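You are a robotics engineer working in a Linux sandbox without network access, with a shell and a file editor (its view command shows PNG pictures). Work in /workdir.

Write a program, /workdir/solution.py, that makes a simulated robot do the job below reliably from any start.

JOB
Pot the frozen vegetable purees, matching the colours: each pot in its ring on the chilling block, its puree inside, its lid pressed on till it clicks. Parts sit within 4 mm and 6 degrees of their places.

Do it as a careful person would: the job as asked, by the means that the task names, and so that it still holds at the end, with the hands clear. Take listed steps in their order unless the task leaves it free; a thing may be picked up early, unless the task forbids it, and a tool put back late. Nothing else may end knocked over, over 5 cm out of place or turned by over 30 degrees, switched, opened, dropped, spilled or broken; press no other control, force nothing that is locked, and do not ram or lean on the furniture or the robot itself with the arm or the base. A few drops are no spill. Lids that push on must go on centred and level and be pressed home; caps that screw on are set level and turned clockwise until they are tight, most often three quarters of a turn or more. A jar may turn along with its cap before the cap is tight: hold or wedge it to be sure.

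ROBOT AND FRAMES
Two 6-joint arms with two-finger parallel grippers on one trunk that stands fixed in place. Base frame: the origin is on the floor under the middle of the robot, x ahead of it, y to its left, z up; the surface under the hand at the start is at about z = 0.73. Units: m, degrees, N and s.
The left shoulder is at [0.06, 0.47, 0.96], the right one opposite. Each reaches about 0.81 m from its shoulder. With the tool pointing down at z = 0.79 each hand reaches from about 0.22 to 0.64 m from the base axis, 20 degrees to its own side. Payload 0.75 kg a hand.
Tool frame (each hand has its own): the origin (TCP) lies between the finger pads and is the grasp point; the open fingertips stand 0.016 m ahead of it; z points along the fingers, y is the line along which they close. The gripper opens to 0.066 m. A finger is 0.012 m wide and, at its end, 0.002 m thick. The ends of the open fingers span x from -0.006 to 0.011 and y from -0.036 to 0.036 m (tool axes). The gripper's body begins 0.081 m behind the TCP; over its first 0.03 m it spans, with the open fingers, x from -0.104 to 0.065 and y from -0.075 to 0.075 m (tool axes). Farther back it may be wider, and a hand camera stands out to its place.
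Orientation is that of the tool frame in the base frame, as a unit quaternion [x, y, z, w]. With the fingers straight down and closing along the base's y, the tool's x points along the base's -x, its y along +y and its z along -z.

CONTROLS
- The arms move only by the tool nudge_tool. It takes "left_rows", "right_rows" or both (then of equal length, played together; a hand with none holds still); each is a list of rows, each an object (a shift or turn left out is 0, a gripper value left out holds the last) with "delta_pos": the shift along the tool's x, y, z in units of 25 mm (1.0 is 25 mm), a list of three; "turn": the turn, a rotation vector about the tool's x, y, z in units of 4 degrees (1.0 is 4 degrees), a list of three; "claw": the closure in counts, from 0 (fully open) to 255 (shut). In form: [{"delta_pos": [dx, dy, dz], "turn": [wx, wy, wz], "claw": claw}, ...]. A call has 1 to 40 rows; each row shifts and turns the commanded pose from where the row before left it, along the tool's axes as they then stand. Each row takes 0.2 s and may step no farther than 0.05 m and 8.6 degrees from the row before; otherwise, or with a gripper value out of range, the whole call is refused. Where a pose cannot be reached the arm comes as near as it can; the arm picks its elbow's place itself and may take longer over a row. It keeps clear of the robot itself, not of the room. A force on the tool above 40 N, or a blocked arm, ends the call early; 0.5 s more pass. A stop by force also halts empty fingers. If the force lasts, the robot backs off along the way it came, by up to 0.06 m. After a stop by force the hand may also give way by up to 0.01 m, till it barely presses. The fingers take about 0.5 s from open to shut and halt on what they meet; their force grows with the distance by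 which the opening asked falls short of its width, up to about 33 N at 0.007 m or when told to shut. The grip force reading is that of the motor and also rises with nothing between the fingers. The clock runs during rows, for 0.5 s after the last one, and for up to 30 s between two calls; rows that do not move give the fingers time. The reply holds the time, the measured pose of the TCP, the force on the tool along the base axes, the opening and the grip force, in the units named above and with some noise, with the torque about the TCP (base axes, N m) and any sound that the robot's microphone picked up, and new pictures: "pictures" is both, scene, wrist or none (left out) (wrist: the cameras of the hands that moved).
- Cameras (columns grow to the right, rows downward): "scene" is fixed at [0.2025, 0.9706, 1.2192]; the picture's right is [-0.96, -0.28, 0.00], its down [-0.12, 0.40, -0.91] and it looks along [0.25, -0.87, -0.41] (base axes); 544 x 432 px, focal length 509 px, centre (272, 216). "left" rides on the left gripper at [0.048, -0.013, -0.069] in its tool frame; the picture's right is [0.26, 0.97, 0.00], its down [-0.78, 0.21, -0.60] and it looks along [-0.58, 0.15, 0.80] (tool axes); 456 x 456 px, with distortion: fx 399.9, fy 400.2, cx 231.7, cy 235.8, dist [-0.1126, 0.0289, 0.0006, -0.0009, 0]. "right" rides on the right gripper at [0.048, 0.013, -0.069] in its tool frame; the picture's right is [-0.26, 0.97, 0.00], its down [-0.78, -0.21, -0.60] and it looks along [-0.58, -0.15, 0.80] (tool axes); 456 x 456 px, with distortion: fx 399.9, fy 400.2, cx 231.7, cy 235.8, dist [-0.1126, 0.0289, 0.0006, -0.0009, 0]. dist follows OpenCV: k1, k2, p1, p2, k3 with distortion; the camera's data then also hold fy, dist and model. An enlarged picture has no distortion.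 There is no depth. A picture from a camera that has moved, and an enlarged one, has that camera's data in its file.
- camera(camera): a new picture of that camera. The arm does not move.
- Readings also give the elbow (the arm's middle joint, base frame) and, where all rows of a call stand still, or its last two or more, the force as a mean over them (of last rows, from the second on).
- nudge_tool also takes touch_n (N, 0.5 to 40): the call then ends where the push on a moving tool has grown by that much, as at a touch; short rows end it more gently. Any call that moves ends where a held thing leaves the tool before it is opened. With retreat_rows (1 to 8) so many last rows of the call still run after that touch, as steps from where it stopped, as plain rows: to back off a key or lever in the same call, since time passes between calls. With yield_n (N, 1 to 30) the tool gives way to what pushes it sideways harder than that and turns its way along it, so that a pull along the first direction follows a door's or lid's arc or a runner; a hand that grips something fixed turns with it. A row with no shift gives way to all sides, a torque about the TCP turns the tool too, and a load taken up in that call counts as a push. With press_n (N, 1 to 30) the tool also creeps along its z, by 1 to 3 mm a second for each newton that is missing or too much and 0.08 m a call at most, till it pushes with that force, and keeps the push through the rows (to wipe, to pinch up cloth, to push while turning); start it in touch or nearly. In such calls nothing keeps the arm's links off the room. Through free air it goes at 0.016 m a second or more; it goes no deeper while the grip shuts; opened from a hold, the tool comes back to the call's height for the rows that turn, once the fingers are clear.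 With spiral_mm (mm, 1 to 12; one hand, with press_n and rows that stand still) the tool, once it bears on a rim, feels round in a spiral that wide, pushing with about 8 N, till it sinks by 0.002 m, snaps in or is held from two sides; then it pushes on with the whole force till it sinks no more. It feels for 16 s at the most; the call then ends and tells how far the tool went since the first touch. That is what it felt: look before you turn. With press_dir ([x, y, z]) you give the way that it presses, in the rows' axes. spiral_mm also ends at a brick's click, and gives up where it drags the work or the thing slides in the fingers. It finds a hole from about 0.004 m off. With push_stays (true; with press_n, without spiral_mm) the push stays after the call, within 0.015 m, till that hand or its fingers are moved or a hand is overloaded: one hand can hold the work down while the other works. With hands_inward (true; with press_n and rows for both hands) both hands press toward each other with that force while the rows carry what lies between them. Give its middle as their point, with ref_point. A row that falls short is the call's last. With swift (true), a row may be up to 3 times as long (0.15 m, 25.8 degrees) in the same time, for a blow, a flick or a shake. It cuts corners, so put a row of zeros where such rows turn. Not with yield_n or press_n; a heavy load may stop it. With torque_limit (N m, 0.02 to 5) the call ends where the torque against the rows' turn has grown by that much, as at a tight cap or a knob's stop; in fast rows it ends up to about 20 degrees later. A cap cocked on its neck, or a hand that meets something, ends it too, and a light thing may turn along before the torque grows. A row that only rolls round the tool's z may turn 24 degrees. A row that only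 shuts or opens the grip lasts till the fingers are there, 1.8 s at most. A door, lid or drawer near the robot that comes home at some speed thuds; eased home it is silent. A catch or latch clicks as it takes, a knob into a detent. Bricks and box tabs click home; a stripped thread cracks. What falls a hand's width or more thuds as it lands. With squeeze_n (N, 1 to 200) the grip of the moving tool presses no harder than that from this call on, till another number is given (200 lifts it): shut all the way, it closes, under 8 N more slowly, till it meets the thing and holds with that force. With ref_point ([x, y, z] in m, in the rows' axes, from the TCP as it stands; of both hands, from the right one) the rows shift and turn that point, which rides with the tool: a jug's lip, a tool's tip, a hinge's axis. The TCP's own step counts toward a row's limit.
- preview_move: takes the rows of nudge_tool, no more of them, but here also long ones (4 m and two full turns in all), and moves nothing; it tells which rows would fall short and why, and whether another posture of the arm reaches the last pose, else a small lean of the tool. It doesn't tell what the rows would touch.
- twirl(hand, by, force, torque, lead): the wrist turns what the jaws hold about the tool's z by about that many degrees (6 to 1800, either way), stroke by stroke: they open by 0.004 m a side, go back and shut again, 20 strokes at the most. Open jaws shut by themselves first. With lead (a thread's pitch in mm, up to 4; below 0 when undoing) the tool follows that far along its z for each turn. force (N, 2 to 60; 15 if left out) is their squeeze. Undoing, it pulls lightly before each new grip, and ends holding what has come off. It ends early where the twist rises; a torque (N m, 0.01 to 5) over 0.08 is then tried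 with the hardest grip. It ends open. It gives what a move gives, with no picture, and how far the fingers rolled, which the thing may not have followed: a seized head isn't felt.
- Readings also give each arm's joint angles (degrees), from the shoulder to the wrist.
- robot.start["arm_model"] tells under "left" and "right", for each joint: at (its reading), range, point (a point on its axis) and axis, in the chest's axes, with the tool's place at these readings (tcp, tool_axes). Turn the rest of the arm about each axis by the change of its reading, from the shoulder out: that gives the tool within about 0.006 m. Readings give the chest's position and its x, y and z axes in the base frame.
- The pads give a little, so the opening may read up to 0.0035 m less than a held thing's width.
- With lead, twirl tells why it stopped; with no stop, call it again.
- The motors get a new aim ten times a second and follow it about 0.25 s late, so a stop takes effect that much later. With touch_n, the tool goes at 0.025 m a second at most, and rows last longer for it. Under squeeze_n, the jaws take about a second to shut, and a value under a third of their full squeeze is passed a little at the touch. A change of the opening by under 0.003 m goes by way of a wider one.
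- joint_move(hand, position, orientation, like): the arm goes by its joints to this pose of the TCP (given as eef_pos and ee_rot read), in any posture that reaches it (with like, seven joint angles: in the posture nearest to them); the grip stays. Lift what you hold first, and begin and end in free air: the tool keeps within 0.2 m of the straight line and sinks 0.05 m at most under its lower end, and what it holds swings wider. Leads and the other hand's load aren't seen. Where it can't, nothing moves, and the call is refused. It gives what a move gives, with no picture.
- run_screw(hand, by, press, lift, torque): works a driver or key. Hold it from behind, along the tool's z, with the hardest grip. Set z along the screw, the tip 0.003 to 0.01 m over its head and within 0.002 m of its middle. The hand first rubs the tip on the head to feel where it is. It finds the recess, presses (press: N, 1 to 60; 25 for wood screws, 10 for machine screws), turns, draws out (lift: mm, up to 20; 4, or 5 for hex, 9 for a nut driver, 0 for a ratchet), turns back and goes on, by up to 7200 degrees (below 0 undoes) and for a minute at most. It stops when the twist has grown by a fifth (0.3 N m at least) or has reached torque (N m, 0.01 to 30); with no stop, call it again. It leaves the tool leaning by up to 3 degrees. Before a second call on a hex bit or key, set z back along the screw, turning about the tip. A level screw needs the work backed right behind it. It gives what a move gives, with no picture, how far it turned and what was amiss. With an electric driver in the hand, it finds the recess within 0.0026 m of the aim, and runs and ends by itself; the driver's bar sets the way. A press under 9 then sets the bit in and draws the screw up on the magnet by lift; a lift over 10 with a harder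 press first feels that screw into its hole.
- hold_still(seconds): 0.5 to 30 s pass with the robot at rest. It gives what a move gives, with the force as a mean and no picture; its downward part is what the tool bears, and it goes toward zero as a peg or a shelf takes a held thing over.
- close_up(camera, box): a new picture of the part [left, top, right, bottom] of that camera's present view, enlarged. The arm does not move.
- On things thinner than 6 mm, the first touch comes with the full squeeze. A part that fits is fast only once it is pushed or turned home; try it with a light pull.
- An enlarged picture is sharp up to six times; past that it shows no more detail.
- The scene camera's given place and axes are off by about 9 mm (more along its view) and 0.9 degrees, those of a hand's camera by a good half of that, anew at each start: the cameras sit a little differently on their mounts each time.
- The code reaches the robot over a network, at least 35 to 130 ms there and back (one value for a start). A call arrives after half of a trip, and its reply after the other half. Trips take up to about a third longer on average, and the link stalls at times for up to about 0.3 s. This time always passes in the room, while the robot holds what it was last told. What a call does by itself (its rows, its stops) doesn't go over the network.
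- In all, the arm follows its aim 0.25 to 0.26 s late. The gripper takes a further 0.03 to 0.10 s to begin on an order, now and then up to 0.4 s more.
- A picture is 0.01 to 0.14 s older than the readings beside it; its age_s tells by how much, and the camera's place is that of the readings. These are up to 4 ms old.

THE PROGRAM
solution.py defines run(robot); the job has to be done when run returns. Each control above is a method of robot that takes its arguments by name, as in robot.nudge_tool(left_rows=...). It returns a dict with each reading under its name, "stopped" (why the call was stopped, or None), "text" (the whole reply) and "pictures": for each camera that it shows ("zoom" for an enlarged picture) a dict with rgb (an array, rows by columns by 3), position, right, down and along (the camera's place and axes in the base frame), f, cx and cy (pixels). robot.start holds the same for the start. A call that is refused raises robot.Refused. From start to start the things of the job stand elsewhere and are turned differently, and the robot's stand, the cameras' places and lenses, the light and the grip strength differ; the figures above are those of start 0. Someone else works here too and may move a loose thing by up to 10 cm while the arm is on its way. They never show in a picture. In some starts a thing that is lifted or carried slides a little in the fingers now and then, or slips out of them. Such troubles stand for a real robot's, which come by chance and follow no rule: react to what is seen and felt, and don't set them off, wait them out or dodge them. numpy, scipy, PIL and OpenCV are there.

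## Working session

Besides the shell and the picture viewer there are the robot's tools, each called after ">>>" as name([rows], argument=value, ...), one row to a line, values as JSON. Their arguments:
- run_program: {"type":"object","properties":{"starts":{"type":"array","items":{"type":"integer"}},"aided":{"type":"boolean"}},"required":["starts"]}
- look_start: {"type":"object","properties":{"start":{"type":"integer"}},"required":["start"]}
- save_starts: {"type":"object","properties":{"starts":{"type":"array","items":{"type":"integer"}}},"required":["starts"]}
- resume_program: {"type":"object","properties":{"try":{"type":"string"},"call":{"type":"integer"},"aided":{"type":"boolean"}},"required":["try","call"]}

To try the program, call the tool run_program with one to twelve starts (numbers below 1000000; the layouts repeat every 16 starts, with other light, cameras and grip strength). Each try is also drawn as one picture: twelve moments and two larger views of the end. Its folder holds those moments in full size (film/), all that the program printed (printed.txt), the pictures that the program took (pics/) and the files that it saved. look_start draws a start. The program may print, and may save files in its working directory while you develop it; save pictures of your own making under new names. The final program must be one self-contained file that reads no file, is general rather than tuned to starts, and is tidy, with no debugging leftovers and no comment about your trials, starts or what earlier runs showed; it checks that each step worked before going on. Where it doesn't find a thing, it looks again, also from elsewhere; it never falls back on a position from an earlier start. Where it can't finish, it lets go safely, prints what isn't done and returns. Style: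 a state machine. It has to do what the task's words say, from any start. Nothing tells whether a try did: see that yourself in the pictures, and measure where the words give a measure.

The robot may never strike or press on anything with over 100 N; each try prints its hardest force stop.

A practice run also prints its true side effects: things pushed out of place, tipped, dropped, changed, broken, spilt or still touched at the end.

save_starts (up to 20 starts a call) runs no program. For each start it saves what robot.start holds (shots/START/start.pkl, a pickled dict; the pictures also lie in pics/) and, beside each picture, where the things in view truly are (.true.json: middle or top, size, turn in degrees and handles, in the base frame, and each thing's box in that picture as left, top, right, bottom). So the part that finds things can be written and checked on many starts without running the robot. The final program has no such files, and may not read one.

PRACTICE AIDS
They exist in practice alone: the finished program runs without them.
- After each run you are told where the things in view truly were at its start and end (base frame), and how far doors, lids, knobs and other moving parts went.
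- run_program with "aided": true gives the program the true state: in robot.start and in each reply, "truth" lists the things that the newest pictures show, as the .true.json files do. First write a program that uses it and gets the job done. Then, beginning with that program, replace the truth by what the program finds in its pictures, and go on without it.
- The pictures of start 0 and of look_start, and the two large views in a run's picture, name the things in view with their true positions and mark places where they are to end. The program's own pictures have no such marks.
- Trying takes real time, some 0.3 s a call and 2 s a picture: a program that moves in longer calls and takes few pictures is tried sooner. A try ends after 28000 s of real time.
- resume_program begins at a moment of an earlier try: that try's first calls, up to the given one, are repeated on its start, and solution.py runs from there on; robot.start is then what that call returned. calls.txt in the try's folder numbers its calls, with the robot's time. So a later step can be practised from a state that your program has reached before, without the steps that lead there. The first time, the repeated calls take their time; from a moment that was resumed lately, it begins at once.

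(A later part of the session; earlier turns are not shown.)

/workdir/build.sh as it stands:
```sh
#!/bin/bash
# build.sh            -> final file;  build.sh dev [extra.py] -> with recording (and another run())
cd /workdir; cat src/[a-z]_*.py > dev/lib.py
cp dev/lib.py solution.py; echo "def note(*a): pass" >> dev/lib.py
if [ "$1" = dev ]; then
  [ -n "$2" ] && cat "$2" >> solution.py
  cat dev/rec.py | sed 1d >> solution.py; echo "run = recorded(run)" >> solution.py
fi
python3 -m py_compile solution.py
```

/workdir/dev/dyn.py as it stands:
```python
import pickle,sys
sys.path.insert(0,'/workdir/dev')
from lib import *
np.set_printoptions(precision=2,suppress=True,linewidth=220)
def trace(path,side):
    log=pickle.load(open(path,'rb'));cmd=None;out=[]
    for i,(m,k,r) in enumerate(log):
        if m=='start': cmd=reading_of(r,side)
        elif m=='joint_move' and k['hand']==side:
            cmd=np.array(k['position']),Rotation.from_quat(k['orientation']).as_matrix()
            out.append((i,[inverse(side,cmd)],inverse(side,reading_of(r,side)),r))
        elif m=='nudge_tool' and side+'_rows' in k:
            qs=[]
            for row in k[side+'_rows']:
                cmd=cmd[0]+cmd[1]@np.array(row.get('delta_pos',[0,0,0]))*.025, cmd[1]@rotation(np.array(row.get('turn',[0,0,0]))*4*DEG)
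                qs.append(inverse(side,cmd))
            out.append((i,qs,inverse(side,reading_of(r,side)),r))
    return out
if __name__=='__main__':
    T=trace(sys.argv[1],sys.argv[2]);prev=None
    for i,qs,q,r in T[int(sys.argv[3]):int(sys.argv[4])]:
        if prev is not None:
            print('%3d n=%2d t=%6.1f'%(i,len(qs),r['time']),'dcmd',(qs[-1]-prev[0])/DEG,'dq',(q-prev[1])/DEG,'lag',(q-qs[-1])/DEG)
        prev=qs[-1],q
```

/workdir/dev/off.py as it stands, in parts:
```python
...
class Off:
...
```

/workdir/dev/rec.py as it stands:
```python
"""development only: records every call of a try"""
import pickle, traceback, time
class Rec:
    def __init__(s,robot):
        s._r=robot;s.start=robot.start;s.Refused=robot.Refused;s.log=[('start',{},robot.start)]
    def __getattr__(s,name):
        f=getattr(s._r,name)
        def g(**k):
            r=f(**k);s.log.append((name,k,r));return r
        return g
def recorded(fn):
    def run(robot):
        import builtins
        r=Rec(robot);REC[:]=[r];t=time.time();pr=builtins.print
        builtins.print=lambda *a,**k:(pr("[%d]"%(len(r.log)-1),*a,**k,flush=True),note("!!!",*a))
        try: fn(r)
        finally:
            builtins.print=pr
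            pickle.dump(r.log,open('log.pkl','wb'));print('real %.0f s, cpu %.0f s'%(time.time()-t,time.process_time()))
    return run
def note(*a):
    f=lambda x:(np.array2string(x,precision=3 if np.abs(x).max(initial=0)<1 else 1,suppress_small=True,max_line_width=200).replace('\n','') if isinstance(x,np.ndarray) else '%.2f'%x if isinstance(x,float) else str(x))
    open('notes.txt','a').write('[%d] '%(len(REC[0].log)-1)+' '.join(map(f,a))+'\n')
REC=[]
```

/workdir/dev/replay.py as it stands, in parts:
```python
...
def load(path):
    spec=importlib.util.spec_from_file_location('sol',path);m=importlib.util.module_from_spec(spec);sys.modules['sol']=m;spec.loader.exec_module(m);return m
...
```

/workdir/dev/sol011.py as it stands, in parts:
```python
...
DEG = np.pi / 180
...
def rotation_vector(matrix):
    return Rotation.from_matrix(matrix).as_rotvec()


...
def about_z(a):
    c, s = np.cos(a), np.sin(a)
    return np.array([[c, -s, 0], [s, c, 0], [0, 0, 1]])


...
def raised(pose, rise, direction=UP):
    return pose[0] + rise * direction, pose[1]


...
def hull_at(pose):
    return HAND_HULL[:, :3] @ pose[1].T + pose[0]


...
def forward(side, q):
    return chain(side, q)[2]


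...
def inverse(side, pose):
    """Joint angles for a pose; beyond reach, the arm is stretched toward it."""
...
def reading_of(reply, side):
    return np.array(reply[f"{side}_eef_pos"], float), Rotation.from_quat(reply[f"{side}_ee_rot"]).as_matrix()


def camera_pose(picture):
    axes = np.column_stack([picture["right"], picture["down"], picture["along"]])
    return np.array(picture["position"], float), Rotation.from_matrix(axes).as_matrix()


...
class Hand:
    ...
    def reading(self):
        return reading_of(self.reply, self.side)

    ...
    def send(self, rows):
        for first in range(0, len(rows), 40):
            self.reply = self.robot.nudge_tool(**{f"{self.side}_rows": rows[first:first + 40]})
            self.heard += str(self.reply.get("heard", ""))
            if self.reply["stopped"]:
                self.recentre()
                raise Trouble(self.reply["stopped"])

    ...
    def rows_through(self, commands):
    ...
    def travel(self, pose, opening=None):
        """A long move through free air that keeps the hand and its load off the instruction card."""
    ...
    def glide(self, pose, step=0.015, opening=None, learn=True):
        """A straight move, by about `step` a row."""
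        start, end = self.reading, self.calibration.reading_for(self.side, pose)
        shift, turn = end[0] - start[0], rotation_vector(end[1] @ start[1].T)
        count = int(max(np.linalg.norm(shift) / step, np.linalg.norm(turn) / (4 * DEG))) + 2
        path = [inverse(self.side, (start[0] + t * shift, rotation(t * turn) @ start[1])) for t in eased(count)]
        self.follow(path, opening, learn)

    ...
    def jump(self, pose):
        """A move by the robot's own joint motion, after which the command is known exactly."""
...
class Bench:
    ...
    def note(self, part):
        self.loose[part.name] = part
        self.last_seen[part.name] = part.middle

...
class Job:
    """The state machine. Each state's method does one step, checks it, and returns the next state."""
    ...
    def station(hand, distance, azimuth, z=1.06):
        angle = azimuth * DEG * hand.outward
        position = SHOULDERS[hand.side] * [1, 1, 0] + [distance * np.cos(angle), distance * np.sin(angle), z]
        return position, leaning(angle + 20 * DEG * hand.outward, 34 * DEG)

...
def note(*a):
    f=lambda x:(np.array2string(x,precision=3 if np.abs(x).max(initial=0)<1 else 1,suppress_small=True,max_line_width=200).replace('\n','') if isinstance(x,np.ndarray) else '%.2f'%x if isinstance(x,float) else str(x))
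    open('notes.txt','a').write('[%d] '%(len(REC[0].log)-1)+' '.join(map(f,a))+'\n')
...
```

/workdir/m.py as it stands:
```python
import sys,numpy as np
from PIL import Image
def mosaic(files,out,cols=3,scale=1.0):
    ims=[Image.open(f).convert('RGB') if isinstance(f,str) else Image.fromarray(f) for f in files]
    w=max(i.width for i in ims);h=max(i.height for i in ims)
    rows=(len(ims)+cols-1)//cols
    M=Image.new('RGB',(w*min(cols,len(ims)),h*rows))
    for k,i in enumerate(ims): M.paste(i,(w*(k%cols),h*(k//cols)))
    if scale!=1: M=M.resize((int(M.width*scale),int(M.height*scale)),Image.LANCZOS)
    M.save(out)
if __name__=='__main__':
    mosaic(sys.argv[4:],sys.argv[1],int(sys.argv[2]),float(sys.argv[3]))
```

```bash
cd /workdir && python3 - <<'E'
import re
s=open('dev/dyn.py').read()
s=s.replace("for i,qs,q,r in T[int(sys.argv[3]):int(sys.argv[4])]:","for i,qs,q,r in [t for t in T if int(sys.argv[3])<=t[0]<=int(sys.argv[4])]:")
open('dev/dyn.py','w').write(s)
E
python3 dev/dyn.py runs/011_start4/log.pkl right 412 445 2>&1 | cut -c1-220; python3 dev/dyn.py runs/011_start4/log.pkl right 652 677 2>&1 | cut -c1-220; python3 - <<'E'
import sys;sys.path.insert(0,'/workdir/dev')
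from off import *
L=pickle.load(open('/workdir/runs/011_start4/log.pkl','rb'))
print([(i,round(hull_at(reading_of(r,'right'))[:,1].min(),3)) for i,(m,k,r) in enumerate(L) if 'right_eef_pos' in r and 'right_rows' in k and hull_at(reading_of(r,'right'))[:,1].min()<-.6])
print(L[418][2]['right_joint angles'],L[418][2]['right_eef_pos'],L[418][2]['right_ee_rot'])
E
```

```text
414 n= 8 t= 805.5 dcmd [ 15.31   9.87 -16.26  -1.16   7.43   1.92] dq [ 14.61   8.55 -16.09  -1.01   7.15   1.8 ] lag [-0.43  0.81  0.76  0.04  0.24 -0.38]
416 n= 4 t= 807.1 dcmd [ 0.    1.3   1.44  0.63 -2.85 -1.15] dq [ 0.03  0.87  1.21  0.27 -2.9  -0.33] lag [-0.41  0.38  0.54 -0.32  0.19  0.44]
418 n= 3 t= 808.5 dcmd [ 0.02  0.77  0.12  0.22 -0.82 -0.29] dq [ 0.07  0.79  0.22  0.08 -1.02 -0.09] lag [-0.36  0.4   0.64 -0.47 -0.01  0.65]
419 n= 4 t= 809.9 dcmd [-0.    1.14  0.27  0.09 -1.33 -0.15] dq [ 0.17  0.51  0.1   0.55 -1.25 -0.17] lag [-0.19 -0.22  0.48 -0.01  0.07  0.63]
420 n= 6 t= 811.7 dcmd [ 0.   -6.79 -3.31 -1.07  7.52  2.34] dq [ 0.05 -4.24 -2.61 -1.12  7.27  1.44] lag [-0.14  2.33  1.19 -0.06 -0.17 -0.27]
421 n= 1 t= 812.5 dcmd [-0.14  1.73  0.39 -0.19  1.21 -0.03] dq [-0.    0.14 -0.27 -0.24  1.81  0.  ] lag [-0.    0.74  0.53 -0.11  0.42 -0.24]
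422 n= 4 t= 814.0 dcmd [-0.5   1.61  2.08  0.63 -4.17 -1.31] dq [-0.06  1.48  1.8   0.46 -4.56 -0.59] lag [ 0.44  0.6   0.25 -0.28  0.02  0.48]
424 n= 4 t= 815.5 dcmd [ 0.01  1.56  0.76  0.32 -2.42 -0.49] dq [-0.04  1.44  0.92  0.25 -2.33 -0.42] lag [ 0.39  0.48  0.4  -0.36  0.11  0.55]
426 n= 3 t= 816.9 dcmd [-0.    0.69 -0.78  0.22 -0.83 -0.35] dq [-0.05  0.95 -0.6   0.22 -0.45 -0.31] lag [ 0.34  0.75  0.58 -0.36  0.5   0.6 ]
427 n= 3 t= 818.0 dcmd [ 0.   -1.58  0.88 -0.    0.    0.  ] dq [-0.15 -0.15  0.98  0.47 -0.7  -0.48] lag [ 0.19  2.17  0.67  0.11 -0.21  0.12]
428 n= 4 t= 819.5 dcmd [ 0.54  2.54 -0.63 -0.   -1.33  0.  ] dq [ 0.02  0.66 -0.9   0.08 -0.71 -0.06] lag [-0.33  0.3   0.4   0.19  0.41  0.06]
429 n= 6 t= 821.3 dcmd [ 0.   -6.23 -3.63 -0.87  7.77  1.76] dq [ 0.04 -4.39 -2.67 -1.2   7.02  1.58] lag [-0.29  2.14  1.35 -0.15 -0.34 -0.13]
430 n= 1 t= 822.1 dcmd [-0.29  1.56  0.52 -0.28  1.07  0.11] dq [-0.01  0.01 -0.15 -0.19  0.99 -0.02] lag [-0.01  0.59  0.69 -0.05 -0.42 -0.26]
431 n= 4 t= 823.5 dcmd [ 0.3   1.45  2.9   0.62 -4.27 -1.1 ] dq [ 0.02  1.21  2.81  0.7  -3.92 -0.47] lag [-0.29  0.35  0.6   0.03 -0.07  0.37]
433 n= 4 t= 825.1 dcmd [ 0.02  1.86  0.41  0.   -2.37 -0.45] dq [-0.01  2.11  0.44 -0.04 -2.01 -0.72] lag [-0.32  0.59  0.63 -0.    0.3   0.1 ]
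435 n= 3 t= 826.4 dcmd [ 0.02  0.5  -0.56  0.52 -0.86  0.  ] dq [ 0.03  0.71 -0.6   0.24 -0.59 -0.03] lag [-0.31  0.8   0.59 -0.28  0.57  0.07]
436 n= 4 t= 827.9 dcmd [ 0.    1.1   1.11  0.18 -1.33  0.  ] dq [ 0.04  0.87  0.91  0.11 -2.04  0.08] lag [-0.27  0.57  0.39 -0.36 -0.14  0.15]
437 n= 3 t= 829.1 dcmd [ 0.    0.28 -0.82 -0.    0.08 -0.64] dq [-0.02  0.19 -0.31  0.44  0.16 -0.87] lag [-0.29  0.48  0.9   0.09 -0.06 -0.07]
438 n= 2 t= 830.3 dcmd [0. 0. 0. 0. 0. 0.] dq [ 0.02  0.45 -0.42  0.2   0.54 -0.15] lag [-0.27  0.93  0.48  0.28  0.48 -0.23]
439 n= 7 t= 832.3 dcmd [ 0.   -6.03 -3.02 -0.86  7.77  1.64] dq [ 0.04 -4.57 -2.59 -1.02  7.35  1.3 ] lag [-0.23  2.39  0.91  0.13  0.06 -0.57]
440 n=14 t= 835.8 dcmd [-13.09   0.96   5.84  35.94   5.39 -63.43] dq [-12.51  -0.54   4.84  35.14   5.74 -62.05] lag [ 0.35  0.9  -0.09 -0.67  0.42  0.82]
442 n= 7 t= 838.2 dcmd [  8.03   2.2   -5.03 -17.88  -5.04  25.  ] dq [  7.37   2.1   -4.48 -17.29  -4.8   23.81] lag [-0.3   0.79  0.46 -0.09  0.66 -0.37]
443 n= 5 t= 839.8 dcmd [ 0.    2.53  2.04  1.71 -3.37 -2.63] dq [ 0.04  2.39  1.54  1.54 -3.87 -1.86] lag [-0.26  0.65 -0.03 -0.26  0.16  0.41]
444 n= 4 t= 841.2 dcmd [ 0.    0.86  0.2   0.26 -0.87 -0.67] dq [-0.03  0.7   0.65  0.44 -1.03 -1.  ] lag [-0.29  0.49  0.43 -0.08 -0.    0.08]
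445 n= 4 t= 842.6 dcmd [-0.29  1.67  1.61 -0.55  0.13  0.08] dq [-0.    0.19 -0.02  0.07 -0.07  0.25] lag [ 0.   -0.99 -1.2   0.54 -0.2   0.25]
654 n= 4 t=1250.2 dcmd [-0.01  4.02  0.45  1.02 -2.22 -2.31] dq [-0.    2.37  0.73  1.   -2.61 -1.8 ] lag [-0.44  0.3   0.56 -0.13 -0.17 -0.09]
656 n= 3 t=1251.6 dcmd [ 0.02  0.8  -0.47  0.37 -0.74 -0.  ] dq [-0.03  0.97 -0.09  0.29 -0.21 -0.15] lag [-0.49  0.47  0.94 -0.2   0.35 -0.24]
657 n= 3 t=1252.8 dcmd [ 0.   -1.81 -0.   -0.    0.    0.  ] dq [ 0.18  0.04 -0.56 -0.28  0.14  0.47] lag [-0.31  2.31  0.39 -0.49  0.5   0.23]
658 n= 3 t=1254.0 dcmd [-0.65 -0.    0.61  0.   -0.   -0.53] dq [-0.07 -0.07  0.31  0.6  -0.27 -0.78] lag [ 0.28  2.24  0.1   0.11  0.23 -0.03]
659 n= 3 t=1255.2 dcmd [ 0.   0.  -0.  -0.5  0.   0.8] dq [-0.05 -0.19  0.31 -0.45  0.12  0.32] lag [ 0.23  2.05  0.41  0.16  0.35 -0.51]
660 n= 4 t=1256.6 dcmd [ 0.64  3.03 -0.45  0.98 -1.24 -1.53] dq [ 0.03  0.98 -0.17  0.79 -1.61 -0.93] lag [-0.39  0.01  0.69 -0.02 -0.02  0.09]
661 n= 7 t=1258.7 dcmd [ 0.   -8.29 -2.17 -3.58  7.39  5.4 ] dq [ 0.03 -6.34 -1.53 -3.05  7.42  4.36] lag [-0.36  1.95  1.32  0.51  0.02 -0.95]
662 n= 1 t=1259.5 dcmd [-0.36  1.15  0.74  0.06  1.27 -0.21] dq [-0.02 -0.02  0.03 -0.38  1.13  0.23] lag [-0.02  0.79  0.61  0.08 -0.13 -0.51]
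663 n= 4 t=1260.9 dcmd [ 0.    3.09  1.43  1.66 -4.44 -2.41] dq [-0.01  2.63  1.16  1.51 -3.85 -1.63] lag [-0.02  0.33  0.35 -0.07  0.46  0.27]
665 n= 4 t=1262.5 dcmd [-0.    2.08  0.37  1.02 -2.23 -1.52] dq [-0.05  2.08  0.39  0.56 -2.35 -1.25] lag [-0.07  0.33  0.36 -0.53  0.34  0.54]
667 n= 3 t=1263.9 dcmd [ 0.27  0.75 -0.81  0.37 -0.74 -0.53] dq [ 0.04  0.8  -0.01  0.96 -1.14 -1.  ] lag [-0.3   0.38  1.16  0.07 -0.05  0.07]
668 n= 4 t=1265.3 dcmd [ 0.    1.27  1.08  0.57 -1.25 -0.78] dq [ 0.02  1.3   0.26  0.34 -1.38 -0.82] lag [-0.28  0.42  0.34 -0.16 -0.18  0.04]
669 n= 3 t=1266.5 dcmd [-0.    0.33 -0.94  0.    0.1   0.  ] dq [ 0.02  0.15 -0.21  0.12  0.07  0.05] lag [-0.26  0.24  1.06 -0.04 -0.21  0.08]
670 n= 2 t=1267.9 dcmd [0. 0. 0. 0. 0. 0.] dq [-0.    0.29 -0.19 -0.03  0.29 -0.03] lag [-0.26  0.53  0.87 -0.07  0.09  0.06]
671 n= 7 t=1269.9 dcmd [-0.   -7.29 -1.74 -3.17  6.83  4.96] dq [ 0.01 -5.94 -1.42 -3.31  6.77  4.61] lag [-0.25  1.88  1.19 -0.21  0.03 -0.3 ]
672 n= 9 t=1272.4 dcmd [-10.01  -1.72   6.97  24.4    4.23 -33.86] dq [ -9.54  -1.61   5.91  24.19   4.26 -33.25] lag [ 0.22  1.99  0.13 -0.42  0.06  0.31]
674 n=10 t=1275.4 dcmd [ 13.77  13.55 -29.09 -40.27  18.2   28.79] dq [ 13.21  11.84 -27.84 -39.73  17.62  27.9 ] lag [-0.35  0.27  1.38  0.11 -0.52 -0.57]
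675 n= 5 t=1277.0 dcmd [ 0.01  2.35  2.87  0.68 -4.51 -1.45] dq [ 0.17  2.45  2.15  0.15 -4.01 -0.28] lag [-0.19  0.37  0.66 -0.42 -0.02  0.6 ]
676 n= 3 t=1278.2 dcmd [-0.56  0.71 -0.75  0.12 -1.07 -0.27] dq [-0.03  0.87 -0.42  0.33 -0.94 -0.39] lag [ 0.35  0.54  0.99 -0.22  0.11  0.48]
677 n= 4 t=1279.6 dcmd [ 0.36  1.8   1.6  -0.39  0.08  0.48] dq [-0.04  0.24 -0.05  0.16 -0.27  0.03] lag [-0.05 -1.02 -0.66  0.34 -0.24  0.03]
[(24, np.float64(-0.626)), (26, np.float64(-0.626)), (44, np.float64(-0.624)), (87, np.float64(-0.624)), (302, np.float64(-0.624)), (349, np.float64(-0.657)), (350, np.float64(-0.657)), (351, np.float64(-0.657)), (353, np.float64(-0.658)), (354, np.float64(-0.658)), (355, np.float64(-0.657)), (357, np.float64(-0.658)), (359, np.float64(-0.644)), (361, np.float64(-0.641)), (362, np.float64(-0.64)), (363, np.float64(-0.642)), (364, np.float64(-0.643)), (365, np.float64(-0.642)), (379, np.float64(-0.625)), (501, np.float64(-0.623)), (523, np.float64(-0.623)), (560, np.float64(-0.624)), (582, np.float64(-0.624)), (609, np.float64(-0.653)), (610, np.float64(-0.653)), (611, np.float64(-0.653)), (613, np.float64(-0.653)), (614, np.float64(-0.653)), (615, np.float64(-0.654)), (617, np.float64(-0.653)), (618, np.float64(-0.653)), (619, np.float64(-0.654)), (621, np.float64(-0.653)), (622, np.float64(-0.653)), (623, np.float64(-0.653)), (625, np.float64(-0.653)), (626, np.float64(-0.653)), (627, np.float64(-0.654)), (629, np.float64(-0.653)), (630, np.float64(-0.653)), (631, np.float64(-0.653)), (633, np.float64(-0.653)), (634, np.float64(-0.653)), (635, np.float64(-0.653)), (637, np.float64(-0.653)), (638, np.float64(-0.653)), (639, np.float64(-0.653)), (766, np.float64(-0.624))]
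[34.2, 54.4, 0.0, 54.5, 7.4, 49.5, 155.9] [0.5752, -0.0963, 0.8042] [0.872, 0.449, 0.181, -0.072]
```

```bash
cd /workdir && python3 - <<'E'
import sys;sys.path.insert(0,'/workdir/dev')
from off import *
from dyn import trace
L=pickle.load(open('/workdir/runs/011_start4/log.pkl','rb'))
T=trace('/workdir/runs/011_start4/log.pkl','right');prev=None
for i,qs,q,r in T:
    j=np.array(r['right_joint angles'])[[0,1,3,4,5,6]]
    if prev and (654<=i<=670 or 424<=i<=437): print(i,'dcmd',(qs[-1]-prev[0])/DEG,'dq',(q-prev[1])/DEG,'dj',j-prev[2],'dpos',(np.array(r['right_eef_pos'])-prev[3])*1000)
    prev=qs[-1],q,j,np.array(r['right_eef_pos'])
# idle left arm
for i in range(654,662):
    r=L[i][2]
    if 'left_eef_pos' in r: print(r['left_eef_pos'],r['left_ee_rot'],r['left_joint angles'])
o=Off('/workdir/runs/011_start4/log.pkl');D=[]
for k,(i,side,p,last) in enumerate(o.pics[:120]):
    h=o.H[side];eye,axes=camera_pose(p);tool=axes@h.given_mount[1].T;pos=eye-tool@h.given_mount[0];rd=reading_of(last,side)
    D.append(np.r_[(pos-rd[0])*1000,rotation_vector(tool@rd[1].T)/DEG])
print(np.std(D,0),np.abs(D).max(0))
E
```

```text
424 dcmd [ 0.01  1.56  0.76  0.32 -2.42 -0.49] dq [-0.04  1.44  0.92  0.25 -2.33 -0.42] dj [-0.1  1.4  0.9  0.2 -2.3 -0.5] dpos [  0.   -0.5 -18.7]
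426 dcmd [-0.    0.69 -0.78  0.22 -0.83 -0.35] dq [-0.05  0.95 -0.6   0.22 -0.45 -0.31] dj [ 0.   0.9 -0.4  0.2 -0.6 -0.2] dpos [ 1.6  1.  -6.2]
427 dcmd [ 0.   -1.58  0.88 -0.    0.    0.  ] dq [-0.15 -0.15  0.98  0.47 -0.7  -0.48] dj [-0.2 -0.1  0.7  0.5 -0.6 -0.6] dpos [-1.3 -1.7 -3.4]
428 dcmd [ 0.54  2.54 -0.63 -0.   -1.33  0.  ] dq [ 0.02  0.66 -0.9   0.08 -0.71 -0.06] dj [ 0.1  0.7 -0.7  0.1 -0.8 -0.1] dpos [ 4.   2.9 -0.8]
429 dcmd [ 0.   -6.23 -3.63 -0.87  7.77  1.76] dq [ 0.04 -4.39 -2.67 -1.2   7.02  1.58] dj [ 0.  -4.4 -2.8 -1.2  7.2  1.7] dpos [ 0.2 -0.9 56.5]
430 dcmd [-0.29  1.56  0.52 -0.28  1.07  0.11] dq [-0.01  0.01 -0.15 -0.19  0.99 -0.02] dj [ 0.   0.  -0.1 -0.2  0.9  0. ] dpos [-1.9 -1.8 -0.5]
431 dcmd [ 0.3   1.45  2.9   0.62 -4.27 -1.1 ] dq [ 0.02  1.21  2.81  0.7  -3.92 -0.47] dj [ 0.   1.2  2.8  0.7 -3.9 -0.6] dpos [ -2.6  -0.3 -26.1]
433 dcmd [ 0.02  1.86  0.41  0.   -2.37 -0.45] dq [-0.01  2.11  0.44 -0.04 -2.01 -0.72] dj [ 0.   2.1  0.5 -0.1 -2.1 -0.6] dpos [ -0.2  -1.1 -23.6]
435 dcmd [ 0.02  0.5  -0.56  0.52 -0.86  0.  ] dq [ 0.03  0.71 -0.6   0.24 -0.59 -0.03] dj [ 0.   0.7 -0.5  0.3 -0.7 -0.1] dpos [ 2.   2.3 -3.3]
436 dcmd [ 0.    1.1   1.11  0.18 -1.33  0.  ] dq [ 0.04  0.87  0.91  0.11 -2.04  0.08] dj [ 0.   0.9  0.6  0.2 -1.7  0.1] dpos [ -0.4  -0.1 -12.7]
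437 dcmd [ 0.    0.28 -0.82 -0.    0.08 -0.64] dq [-0.02  0.19 -0.31  0.44  0.16 -0.87] dj [ 0.   0.1  0.   0.3 -0.1 -0.8] dpos [-0.1  1.1 -0.3]
654 dcmd [-0.01  4.02  0.45  1.02 -2.22 -2.31] dq [-0.    2.37  0.73  1.   -2.61 -1.8 ] dj [ 0.   2.4  0.9  1.1 -2.7 -1.8] dpos [ -0.5  -0.8 -24.9]
656 dcmd [ 0.02  0.8  -0.47  0.37 -0.74 -0.  ] dq [-0.03  0.97 -0.09  0.29 -0.21 -0.15] dj [ 0.   0.9 -0.1  0.2 -0.3  0. ] dpos [-1.1 -0.6 -8.7]
657 dcmd [ 0.   -1.81 -0.   -0.    0.    0.  ] dq [ 0.18  0.04 -0.56 -0.28  0.14  0.47] dj [ 0.1  0.  -0.4 -0.2  0.1  0.3] dpos [1.1 2.4 2.3]
658 dcmd [-0.65 -0.    0.61  0.   -0.   -0.53] dq [-0.07 -0.07  0.31  0.6  -0.27 -0.78] dj [ 0.  -0.1  0.3  0.6 -0.2 -0.8] dpos [-0.5  0.1 -0.3]
659 dcmd [ 0.   0.  -0.  -0.5  0.   0.8] dq [-0.05 -0.19  0.31 -0.45  0.12  0.32] dj [-0.1 -0.1  0.1 -0.5  0.2  0.2] dpos [-0.7 -2.2 -0.3]
660 dcmd [ 0.64  3.03 -0.45  0.98 -1.24 -1.53] dq [ 0.03  0.98 -0.17  0.79 -1.61 -0.93] dj [ 0.   1.  -0.1  0.9 -1.6 -0.9] dpos [ 3.   2.4 -7. ]
661 dcmd [ 0.   -8.29 -2.17 -3.58  7.39  5.4 ] dq [ 0.03 -6.34 -1.53 -3.05  7.42  4.36] dj [ 0.1 -6.3 -1.5 -3.2  7.4  4.5] dpos [-2.3 -0.8 63.7]
662 dcmd [-0.36  1.15  0.74  0.06  1.27 -0.21] dq [-0.02 -0.02  0.03 -0.38  1.13  0.23] dj [ 0.   0.  -0.1 -0.3  1.2  0.3] dpos [-3.2 -2.4 -1.2]
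663 dcmd [ 0.    3.09  1.43  1.66 -4.44 -2.41] dq [-0.01  2.63  1.16  1.51 -3.85 -1.63] dj [-0.1  2.6  1.2  1.6 -3.9 -1.9] dpos [  1.3   1.1 -28.5]
665 dcmd [-0.    2.08  0.37  1.02 -2.23 -1.52] dq [-0.05  2.08  0.39  0.56 -2.35 -1.25] dj [ 0.   2.   0.5  0.4 -2.4 -1.1] dpos [  1.4  -0.9 -20.7]
667 dcmd [ 0.27  0.75 -0.81  0.37 -0.74 -0.53] dq [ 0.04  0.8  -0.01  0.96 -1.14 -1.  ] dj [ 0.   0.8  0.   1.1 -1.1 -1.2] dpos [ 0.9  2.3 -6.2]
668 dcmd [ 0.    1.27  1.08  0.57 -1.25 -0.78] dq [ 0.02  1.3   0.26  0.34 -1.38 -0.82] dj [ 0.1  1.4  0.1  0.2 -1.3 -0.5] dpos [ -0.2  -0.9 -13.2]
669 dcmd [-0.    0.33 -0.94  0.    0.1   0.  ] dq [ 0.02  0.15 -0.21  0.12  0.07  0.05] dj [ 0.   0.2 -0.3  0.1  0.2 -0.1] dpos [ 0.2  0.8 -0.3]
670 dcmd [0. 0. 0. 0. 0. 0.] dq [-0.    0.29 -0.19 -0.03  0.29 -0.03] dj [0.  0.2 0.  0.1 0.1 0. ] dpos [-0.7 -0.2 -2. ]
[0.3771, 0.5784, 1.058] [0.911, 0.298, 0.262, -0.11] [-8.9, -22.6, 0.0, 119.2, -20.5, 56.2, -145.4]
[0.3771, 0.5784, 1.058] [0.911, 0.298, 0.262, -0.11] [-8.9, -22.6, 0.0, 119.2, -20.5, 56.2, -145.4]
[0.3771, 0.5784, 1.058] [0.911, 0.298, 0.262, -0.11] [-8.9, -22.6, 0.0, 119.2, -20.5, 56.2, -145.4]
[0.3771, 0.5784, 1.058] [0.911, 0.298, 0.262, -0.11] [-8.9, -22.6, 0.0, 119.2, -20.5, 56.2, -145.4]
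[0.3771, 0.5785, 1.058] [0.911, 0.298, 0.262, -0.11] [-8.9, -22.6, 0.0, 119.2, -20.5, 56.2, -145.4]
[0.3771, 0.5785, 1.058] [0.911, 0.298, 0.262, -0.11] [-8.9, -22.6, 0.0, 119.2, -20.5, 56.2, -145.4]
[0.3771, 0.5785, 1.058] [0.911, 0.298, 0.263, -0.111] [-8.9, -22.6, 0.0, 119.2, -20.5, 56.2, -145.4]
[0.6  0.3  0.41 0.07 0.08 0.05] [1.67 0.85 1.35 0.25 0.22 0.19]
```

```bash
cd /workdir && cat > dev/x_jit.py <<'E'

def run(robot):
    np.set_printoptions(precision=2,suppress=True,linewidth=200)
    job=Job(robot);h=job.hands[1];l=job.hands[0]
    for x in job.hands: x.jump(job.station(x,.34,10))
    q0=np.array([34,54,54,7,49,155.])*DEG;pose=raised(forward('right',q0),.07)
    h.travel(raised(pose,.03));h.glide(pose)
    def rep(tag):
        nonlocal last
        j=np.array(h.reply['right_joint angles'])[[0,1,3,4,5,6]];p=h.reading[0];rad=about_z(34*DEG).T@(p-last[1])*1000
        note(tag,'dj',j-last[0],'d(rad,tan,z)',rad,'lag',j-inverse('right',h.command)/DEG);last=j,p
    last=np.array(h.reply['right_joint angles'])[[0,1,3,4,5,6]],h.reading[0]
    def jstep(d,n=1,still=0,**k):
        q=inverse('right',h.command);rows=h.rows_through([q+np.array(d)*DEG*(i+1)/n for i in range(n)])+[{}]*still
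        h.reply=robot.nudge_tool(right_rows=rows,**k)
    for i in range(4): h.send([{}]);rep('still')
    for i in range(6): jstep([0,.001*(-1)**i,0,0,0,0]);rep('tiny')
    for i in range(6): jstep([0,.001*(-1)**i,0,0,0,0],6);rep('tiny6')
    for i in range(6): jstep([0,.2,0,0,0,0]);rep('j2 .2')
    for i in range(4): jstep([0,.4,0,0,0,0],4);rep('j2 .4/4')
    h.glide(raised(pose,.03));h.glide(pose);rep('back')
    for i in range(4): jstep([0,.3,0,0,0,0],1,touch_n=20);rep('j2 touch')
    h.glide(raised(pose,.03));h.glide(pose);rep('back')
    for j in (4,2,0,3):
        for s in (1,-1):
            for i in range(7):
                d=np.zeros(6);d[j]=s*.15;jstep(d);rep('j%d %+d'%(j+1,s))
    for i in range(5): h.jump(raised(pose,.002*(i%2)));rep('jump')
    h.reply=robot.hold_still(seconds=2);rep('hold')
E
./build.sh dev dev/x_jit.py
```

```text
(no output)
```

>>> run_program(starts=[4])

```text
start 4: the program ran to its end; ended at 114 s after 101 calls; force stops 0; side effects: none; picture: runs/012_start4/film.png
truly, at the start (base frame, m): chilling block middle [0.546, -0.009, 0.74], turned -96.0 degrees; orange freezer pot middle [0.713, 0.427, 0.752], turned -134.0 degrees; frozen carrot puree middle [0.44, -0.246, 0.754], turned 107.0 degrees; green freezer pot middle [0.608, 0.334, 0.761], turned -23.0 degrees; frozen pea puree middle [0.362, -0.128, 0.745], turned -83.0 degrees; red freezer pot middle [0.301, 0.38, 0.752], turned 88.0 degrees; frozen tomato puree middle [0.566, 0.515, 0.745], turned 140.0 degrees; yellow freezer pot middle [0.474, 0.254, 0.761], turned 76.0 degrees; frozen pumpkin puree middle [0.491, 0.334, 0.754], turned 70.0 degrees; white freezer pot middle [0.352, 0.298, 0.757], turned -39.0 degrees; frozen potato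 puree middle [0.408, -0.489, 0.745], turned -62.0 degrees; purple freezer pot middle [0.453, 0.419, 0.761], turned 79.0 degrees; frozen beetroot puree middle [0.37, -0.012, 0.745], turned -87.0 degrees; orange pot lid middle [0.621, -0.515, 0.738], turned 81.0 degrees; green pot lid middle [0.337, -0.252, 0.738], turned 45.0 degrees; red pot lid middle [0.621, -0.248, 0.747], turned -61.0 degrees
truly, at the end (base frame, m): chilling block middle [0.546, -0.009, 0.74], turned -96.0 degrees; orange freezer pot middle [0.713, 0.427, 0.752], turned -134.0 degrees; frozen carrot puree middle [0.44, -0.246, 0.754], turned 107.0 degrees; green freezer pot middle [0.608, 0.334, 0.761], turned -23.0 degrees; frozen pea puree middle [0.362, -0.128, 0.745], turned -83.0 degrees; red freezer pot middle [0.301, 0.38, 0.752], turned 88.0 degrees; frozen tomato puree middle [0.566, 0.515, 0.745], turned 140.0 degrees; yellow freezer pot middle [0.474, 0.254, 0.761], turned 76.0 degrees; frozen pumpkin puree middle [0.491, 0.334, 0.754], turned 70.0 degrees; white freezer pot middle [0.352, 0.298, 0.757], turned -39.0 degrees; frozen potato puree middle [0.408, -0.489, 0.745], turned -62.0 degrees; purple freezer pot middle [0.453, 0.419, 0.761], turned 79.0 degrees; frozen beetroot puree middle [0.37, -0.012, 0.745], turned -87.0 degrees; orange pot lid middle [0.621, -0.515, 0.738], turned 81.0 degrees; green pot lid middle [0.337, -0.252, 0.738], turned 45.0 degrees; red pot lid middle [0.621, -0.248, 0.747], turned -61.0 degrees
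real 51 s, cpu 1 s
```

```bash
cd /workdir && cat runs/012_start4/notes.txt | sed 's/  */ /g' | cut -c1-130
```

```text
[6] still dj [0. 0. 0. 0. 0. 0.] d(rad,tan,z) [-0.166 0.112 -0.3 ] lag [-0.291 0.715 -0.166 -0.154 0.465 0.067]
[7] still dj [0. 0.1 0.1 0. 0. 0. ] d(rad,tan,z) [-0.083 0.056 -0.4 ] lag [-0.291 0.815 -0.066 -0.154 0.465 0.067]
[8] still dj [0. 0. 0. 0. 0. 0.] d(rad,tan,z) [-0.083 0.056 -0.2 ] lag [-0.291 0.815 -0.066 -0.154 0.465 0.067]
[9] still dj [0. 0. 0. 0. 0. 0.] d(rad,tan,z) [-0.027 0.139 -0.2 ] lag [-0.291 0.815 -0.066 -0.154 0.465 0.067]
[10] tiny dj [0. 0. 0. 0. 0. 0.] d(rad,tan,z) [-0.276 0.307 -0.4 ] lag [-0.291 0.814 -0.066 -0.154 0.465 0.067]
[11] tiny dj [0. 0. 0. 0. 0. 0.] d(rad,tan,z) [-0.083 0.056 -0.2 ] lag [-0.291 0.815 -0.066 -0.154 0.465 0.067]
[12] tiny dj [0. 0. 0. 0. 0. 0.] d(rad,tan,z) [-0.083 0.056 -0.2 ] lag [-0.291 0.814 -0.066 -0.154 0.465 0.067]
[13] tiny dj [0. 0. 0. 0. 0. 0.] d(rad,tan,z) [ 0.083 -0.056 0. ] lag [-0.291 0.815 -0.066 -0.154 0.465 0.067]
[14] tiny dj [0. 0. 0.1 0. 0. 0. ] d(rad,tan,z) [-0.083 0.056 -0.2 ] lag [-0.291 0.814 0.034 -0.154 0.465 0.067]
[15] tiny dj [0. 0. 0. 0. 0. 0.] d(rad,tan,z) [-0.083 0.056 -0.2 ] lag [-0.291 0.815 0.034 -0.154 0.465 0.067]
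[16] tiny6 dj [ 0. 0.1 0. 0. -0.1 0. ] d(rad,tan,z) [-0.249 0.168 -0.6 ] lag [-0.291 0.914 0.034 -0.154 0.365 0.067]
[17] tiny6 dj [0. 0. 0. 0. 0. 0.] d(rad,tan,z) [-0.027 0.139 -0.3 ] lag [-0.291 0.915 0.034 -0.154 0.365 0.067]
[18] tiny6 dj [0.1 0. 0. 0. 0. 0. ] d(rad,tan,z) [ 0.168 0.249 -0.2 ] lag [-0.191 0.914 0.034 -0.154 0.365 0.067]
[19] tiny6 dj [ 0. 0. 0.1 0. 0. -0.1] d(rad,tan,z) [-0.027 0.139 -0.3 ] lag [-0.191 0.915 0.134 -0.154 0.365 -0.033]
[20] tiny6 dj [0. 0. 0. 0. 0. 0.] d(rad,tan,z) [-0.305 0.085 -0.4 ] lag [-0.191 0.914 0.134 -0.154 0.365 -0.033]
[21] tiny6 dj [0. 0.1 0. 0. 0. 0. ] d(rad,tan,z) [-0.027 0.139 -0.3 ] lag [-0.2 1. 0.1 -0.2 0.4 -0. ]
[22] j2 .2 dj [ 0. 0. 0. 0. -0.1 0. ] d(rad,tan,z) [0.416 0.081 0.1 ] lag [-0.191 0.815 0.134 -0.154 0.265 -0.033]
[23] j2 .2 dj [ 0. 0. 0.4 0. -0.5 0. ] d(rad,tan,z) [ 0. 0. -2.] lag [-0.191 0.615 0.534 -0.154 -0.235 -0.033]
[24] j2 .2 dj [ 0. 0.3 0. 0.3 0.4 -0.1] d(rad,tan,z) [-1.5 0.8 -3.5] lag [-0.191 0.715 0.534 0.146 0.165 -0.133]
[25] j2 .2 dj [ 0. 0.1 0. -0.3 -0.1 0. ] d(rad,tan,z) [ 0. -1.2 -1.1] lag [-0.191 0.615 0.534 -0.154 0.065 -0.133]
[26] j2 .2 dj [ 0. 0.3 0. 0. -0.2 0. ] d(rad,tan,z) [ 0. 0.4 -4. ] lag [-0.191 0.715 0.534 -0.154 -0.135 -0.133]
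[27] j2 .2 dj [ 0. 0.5 -0.5 0. 0.4 0. ] d(rad,tan,z) [-0.4 -0.1 -3.2] lag [-0.2 1. 0. -0.2 0.3 -0.1]
[28] j2 .4/4 dj [ 0. 0.3 0. 0. -0.1 0. ] d(rad,tan,z) [ 0.5 0.2 -2.5] lag [-0.191 0.915 0.034 -0.154 0.165 -0.133]
[29] j2 .4/4 dj [ 0. 0. 0.9 0.1 -0.6 0. ] d(rad,tan,z) [-2.6 0.1 -5.6] lag [-0.191 0.515 0.934 -0.054 -0.435 -0.133]
[30] j2 .4/4 dj [0. 0.6 0. 0.1 0.4 0. ] d(rad,tan,z) [-1.7 0.7 -6.2] lag [-0.191 0.715 0.934 0.046 -0.035 -0.133]
[31] j2 .4/4 dj [ 0. 0.4 -0.3 -0.3 0. 0. ] d(rad,tan,z) [ 0.2 -0.8 -2.6] lag [-0.191 0.715 0.634 -0.254 -0.035 -0.133]
[33] back dj [ 0. -2.5 -1.1 -0.2 0.8 0.5] d(rad,tan,z) [ 6.3 -0.6 33.9] lag [ 0.4 1. -0.5 -0.3 0.8 0.5]
[34] j2 touch dj [ 0. 0. 0.8 0.1 -0.8 -0.2] d(rad,tan,z) [-0.8 -0.1 -4.8] lag [ 0.38 0.75 0.255 -0.163 -0.035 0.263]
[35] j2 touch dj [ 0. 0.1 0.2 0. -0.4 -0.1] d(rad,tan,z) [ 0.4 -0.1 -1.8] lag [ 0.38 0.55 0.455 -0.163 -0.435 0.163]
[36] j2 touch dj [0. 0.4 0.2 0. 0.3 0. ] d(rad,tan,z) [-2.6 0.1 -6.5] lag [ 0.38 0.65 0.655 -0.163 -0.135 0.163]
[37] j2 touch dj [ 0. 0.1 0. 0. -0.4 -0.1] d(rad,tan,z) [ 1. -0.4 -0.5] lag [ 0.38 0.45 0.655 -0.163 -0.535 0.063]
[39] back dj [-0.2 -1.1 -0.4 0.2 0.6 -0.1] d(rad,tan,z) [ 1.8 -1.1 14.3] lag [0.168 0.707 0.075 0.037 0.065 0.02 ]
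[40] j5 +1 dj [0. 0. 0. 0. 0. 0.] d(rad,tan,z) [-0.112 -0.166 -0.3 ] lag [ 0.168 0.707 0.075 0.037 -0.085 0.02 ]
[41] j5 +1 dj [ 0. 0.4 -0.1 -0.1 0.9 0. ] d(rad,tan,z) [-3.1 0.3 -4.9] lag [ 0.2 1.1 -0. -0.1 0.7 0. ]
[42] j5 +1 dj [ 0. 0.1 0. 0. -0.1 0. ] d(rad,tan,z) [ 0.388 -0.141 0.1 ] lag [ 0.2 1.2 -0. -0.1 0.4 0. ]
[43] j5 +1 dj [ 0. 0. 0.6 0. -0.6 0. ] d(rad,tan,z) [-0.8 -0.4 -3.8] lag [ 0.2 1.2 0.6 -0.1 -0.3 0. ]
[44] j5 +1 dj [ 0. 0. 0.4 0. -0.2 0. ] d(rad,tan,z) [-0.9 0.1 -1.8] lag [ 0.2 1.2 1. -0.1 -0.7 0. ]
[45] j5 +1 dj [0. 0. 0. 0. 0.2 0. ] d(rad,tan,z) [-0.833 -0.162 -0.6 ] lag [ 0.2 1.2 1. -0.1 -0.6 0. ]
[46] j5 +1 dj [0. 0. 0. 0.1 0.2 0. ] d(rad,tan,z) [-0.47 0.197 -0.1 ] lag [ 0.2 1.2 1. 0. -0.6 0. ]
[47] j5 -1 dj [0. 0. 0. 0. 0.2 0. ] d(rad,tan,z) [-0.748 0.143 -0.3 ] lag [ 0.2 1.2 1. 0. -0.2 0. ]
[48] j5 -1 dj [0. 0. 0. 0. 0.2 0. ] d(rad,tan,z) [-0.499 -0.025 0.2 ] lag [0.2 1.2 1. 0. 0.1 0. ]
[49] j5 -1 dj [ 0. 0. -0.1 0. -0.5 0. ] d(rad,tan,z) [ 1.8 -0.2 0.5] lag [ 0.2 1.2 0.9 0. -0.2 0. ]
[50] j5 -1 dj [0. 0. 0. 0. 0. 0.] d(rad,tan,z) [-0.056 -0.083 0. ] lag [ 0.2 1.2 0.9 0. -0.1 0. ]
[51] j5 -1 dj [0. 0. 0.1 0. 0.1 0. ] d(rad,tan,z) [-0.499 -0.025 -0.1 ] lag [0.2 1.2 1. 0. 0.2 0. ]
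[52] j5 -1 dj [-0.1 0. -0.1 0. -0.5 0. ] d(rad,tan,z) [ 2.1 -0.2 1. ] lag [ 0.1 1.2 0.9 0. -0.2 0. ]
[53] j5 -1 dj [0. 0. 0. 0. 0. 0.] d(rad,tan,z) [-0.056 -0.083 0.1 ] lag [ 0.1 1.2 0.9 0. -0. 0. ]
[54] j3 +1 dj [0. 0. 0. 0. 0. 0.] d(rad,tan,z) [ 0.083 -0.056 0. ] lag [ 0.1 1.2 0.7 0. -0. 0. ]
[55] j3 +1 dj [ 0. 0. 0. 0. -0.3 0. ] d(rad,tan,z) [ 0.887 -0.116 0.1 ] lag [ 0.1 1.2 0.6 0. -0.3 0. ]
[56] j3 +1 dj [ 0. 0. 0.2 0. -0.2 0. ] d(rad,tan,z) [-0.166 0.112 -0.9 ] lag [ 0.1 1.2 0.6 0. -0.5 0. ]
[57] j3 +1 dj [ 0. 0. -0.2 -0.3 0.9 0. ] d(rad,tan,z) [-2.2 -0.7 0.2] lag [ 0.1 1.2 0.3 -0.3 0.4 0. ]
[58] j3 +1 dj [ 0. 0. -0.2 -0.1 -0.2 0. ] d(rad,tan,z) [ 1.4 -0.4 1.1] lag [ 0.1 1.2 -0.1 -0.4 0.2 0. ]
[59] j3 +1 dj [ 0. 0. 0.7 0. -0.4 0. ] d(rad,tan,z) [-1.8 0. -4.6] lag [ 0.1 1.2 0.5 -0.4 -0.2 0. ]
[60] j3 +1 dj [0. 0. 0. 0. 0. 0.] d(rad,tan,z) [0.139 0.027 0. ] lag [ 0.1 1.2 0.3 -0.4 -0.2 0. ]
[61] j3 -1 dj [0. 0. 0.1 0. 0. 0. ] d(rad,tan,z) [ 0. 0. -0.1] lag [ 0.1 1.2 0.6 -0.4 -0.2 0. ]
[62] j3 -1 dj [ 0. 0. -0.1 0. 0.3 0. ] d(rad,tan,z) [-0.999 -0.05 0.2 ] lag [ 0.1 1.2 0.6 -0.4 0.1 0. ]
[63] j3 -1 dj [ 0. 0. -0.1 0. 0.1 0. ] d(rad,tan,z) [ 0.443 -0.058 0.8 ] lag [ 0.1 1.2 0.7 -0.4 0.2 0. ]
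[64] j3 -1 dj [ 0. 0. -0.2 0.5 0.1 0. ] d(rad,tan,z) [0.2 1.4 1. ] lag [0.1 1.2 0.6 0.1 0.3 0. ]
[65] j3 -1 dj [ 0. 0. -0.2 0. 0.1 -0.1] d(rad,tan,z) [0.7 0.1 1. ] lag [ 0.1 1.2 0.6 0.1 0.4 -0.1]
[66] j3 -1 dj [ 0. 0. -0.1 0. -0.7 0. ] d(rad,tan,z) [ 2.6 -0.4 1.7] lag [ 0.1 1.2 0.6 0.1 -0.3 -0.1]
[67] j3 -1 dj [ 0. 0. 0. 0. -0.1 0. ] d(rad,tan,z) [-0.056 -0.083 0. ] lag [ 0.1 1.2 0.8 0.1 -0.4 -0.1]
[68] j1 +1 dj [0. 0. 0. 0. 0. 0.] d(rad,tan,z) [ 0.027 -0.139 -0.1 ] lag [-0.1 1.2 0.8 0.1 -0.4 -0.1]
[69] j1 +1 dj [ 0. 0. 0.2 -0.1 0. 0. ] d(rad,tan,z) [-0.5 0.1 -1.2] lag [-0.2 1.2 1. 0. -0.4 -0.1]
[70] j1 +1 dj [ 0. 0. 0. -0.1 0. 0. ] d(rad,tan,z) [-0.029 -0.222 -0.1 ] lag [-0.4 1.2 1. -0.1 -0.4 -0.1]
[71] j1 +1 dj [0. 0. 0. 0. 0. 0.] d(rad,tan,z) [0.029 0.222 0.1 ] lag [-0.5 1.2 1. -0.1 -0.4 -0.1]
[72] j1 +1 dj [0.2 0. 0. 0. 0. 0. ] d(rad,tan,z) [-0.2 1.7 0.1] lag [-0.5 1.2 1. -0.1 -0.4 -0.1]
[73] j1 +1 dj [ 0.1 0. 0. 0. -0.1 0. ] d(rad,tan,z) [0.4 1.1 0.1] lag [-0.5 1.2 1. -0.1 -0.5 -0.1]
[74] j1 +1 dj [0.2 0. 0.1 0. 0.3 0. ] d(rad,tan,z) [-1.3 2.8 -1. ] lag [-0.5 1.2 1.1 -0.1 -0.2 -0.1]
[75] j1 -1 dj [ 0. 0. -0.2 0. 0.1 0. ] d(rad,tan,z) [0.2 0.1 1. ] lag [-0.3 1.2 0.9 -0.1 -0.1 -0.1]
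[76] j1 -1 dj [ 0. 0. 0.1 0. -0.3 0. ] d(rad,tan,z) [ 0.499 0.025 -0.3 ] lag [-0.2 1.2 1. -0.1 -0.4 -0.1]
[77] j1 -1 dj [0. 0. 0.1 0. 0. 0. ] d(rad,tan,z) [ 0. 0. -0.1] lag [-0. 1.2 1.1 -0.1 -0.4 -0.1]
[78] j1 -1 dj [0. 0. 0. 0. 0.2 0. ] d(rad,tan,z) [-0.638 -0.052 -0.2 ] lag [ 0.1 1.2 1.1 -0.1 -0.2 -0.1]
[79] j1 -1 dj [ 0. 0. 0. -0.1 0. 0. ] d(rad,tan,z) [-0.002 -0.361 -0.2 ] lag [ 0.3 1.2 1.1 -0.2 -0.2 -0.1]
[80] j1 -1 dj [0. 0. 0. 0. 0. 0.] d(rad,tan,z) [ 0.025 -0.499 0. ] lag [ 0.4 1.2 1.1 -0.2 -0.2 -0.1]
[81] j1 -1 dj [-0.2 0. 0. 0. 0. 0. ] d(rad,tan,z) [ 0.1 -2.6 -0.1] lag [ 0.4 1.2 1.1 -0.2 -0.2 -0.1]
[82] j4 +1 dj [0. 0. 0. 0. 0. 0.] d(rad,tan,z) [ 0.027 -0.139 0. ] lag [ 0.4 1.2 1.1 -0.3 -0.2 -0.1]
[83] j4 +1 dj [-0.1 0. 0.4 0.3 -0.5 0. ] d(rad,tan,z) [-0.2 0.6 -1.9] lag [ 0.3 1.2 1.5 -0.2 -0.7 -0.1]
[84] j4 +1 dj [0. 0. 0.1 0. 0. 0. ] d(rad,tan,z) [-0.056 -0.083 0. ] lag [ 0.3 1.2 1.6 -0.3 -0.7 -0.1]
[85] j4 +1 dj [0. 0. 0. 0. 0. 0.] d(rad,tan,z) [ 0.027 -0.139 0.1 ] lag [ 0.3 1.2 1.6 -0.5 -0.7 -0.1]
[86] j4 +1 dj [ 0. 0. 0. 0.3 -0.1 0. ] d(rad,tan,z) [0.143 0.748 0.2 ] lag [ 0.3 1.2 1.6 -0.3 -0.8 -0.1]
[87] j4 +1 dj [0. 0. 0. 0. 0. 0.] d(rad,tan,z) [-0.056 -0.083 0. ] lag [ 0.3 1.2 1.6 -0.5 -0.8 -0.1]
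[88] j4 +1 dj [0. 0. 0. 0.3 0. 0. ] d(rad,tan,z) [0.199 0.831 0.4 ] lag [ 0.3 1.2 1.6 -0.3 -0.8 -0.1]
[89] j4 -1 dj [ 0. -0.1 0. 0. 0. 0. ] d(rad,tan,z) [ 0.027 -0.139 0.1 ] lag [ 0.3 1.1 1.6 -0.2 -0.8 -0.1]
[90] j4 -1 dj [0. 0. 0. 0. 0. 0.] d(rad,tan,z) [0. 0. 0.1] lag [ 0.3 1.1 1.6 -0. -0.8 -0.1]
[91] j4 -1 dj [ 0. 0. 0. 0. 0.2 -0.1] d(rad,tan,z) [-0.638 -0.052 -0.2 ] lag [ 0.3 1.1 1.6 0.1 -0.6 -0.2]
[92] j4 -1 dj [ 0. 0. -0.1 0. 0.1 0. ] d(rad,tan,z) [-0.139 -0.027 -0.1 ] lag [ 0.3 1.1 1.5 0.3 -0.5 -0.2]
[93] j4 -1 dj [ 0. 0. -0.2 -0.2 0.2 0. ] d(rad,tan,z) [ 0.1 -0.9 1.2] lag [ 0.3 1.1 1.3 0.2 -0.3 -0.2]
[94] j4 -1 dj [ 0. 0. -0.6 -0.3 0.5 0. ] d(rad,tan,z) [ 0.7 -0.8 2.7] lag [ 0.3 1.1 0.7 0.1 0.2 -0.2]
[95] j4 -1 dj [-0.1 0. 0. 0. 0. 0. ] d(rad,tan,z) [ 0.083 -0.056 0.1 ] lag [ 0.2 1.1 0.7 0.2 0.2 -0.2]
[96] jump dj [ 0. 0.3 -0.1 -0.5 0. 0.3] d(rad,tan,z) [-0. -1.4 -3.1] lag [-0.1 0.563 0.834 -0.204 -0.135 -0.14 ]
[97] jump dj [ 0. 0.3 -0.4 0. 0.6 0. ] d(rad,tan,z) [-0.249 0.168 -0.1 ] lag [-0.1 0.953 0.65 -0.183 0.161 -0.178]
[98] jump dj [ 0. 0. -0.1 0. 0. 0. ] d(rad,tan,z) [-0.139 -0.027 -0.6 ] lag [-0.1 0.863 0.334 -0.204 0.465 -0.14 ]
[99] jump dj [ 0. 0.1 0. 0. -0.1 0. ] d(rad,tan,z) [0.278 0.054 0.1 ] lag [-0.1 1.1 0.5 -0.2 0.1 -0.2]
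[100] jump dj [ 0. 0. 0. 0. -0.1 0. ] d(rad,tan,z) [ 0.497 -0.336 0.1 ] lag [-0.1 0.963 0.334 -0.204 0.265 -0.14 ]
[101] hold dj [ 0.1 0. 0. 0. -0.1 0. ] d(rad,tan,z) [-0.083 0.056 -0.4 ] lag [ 0. 0.963 0.334 -0.204 0.165 -0.14 ]
```

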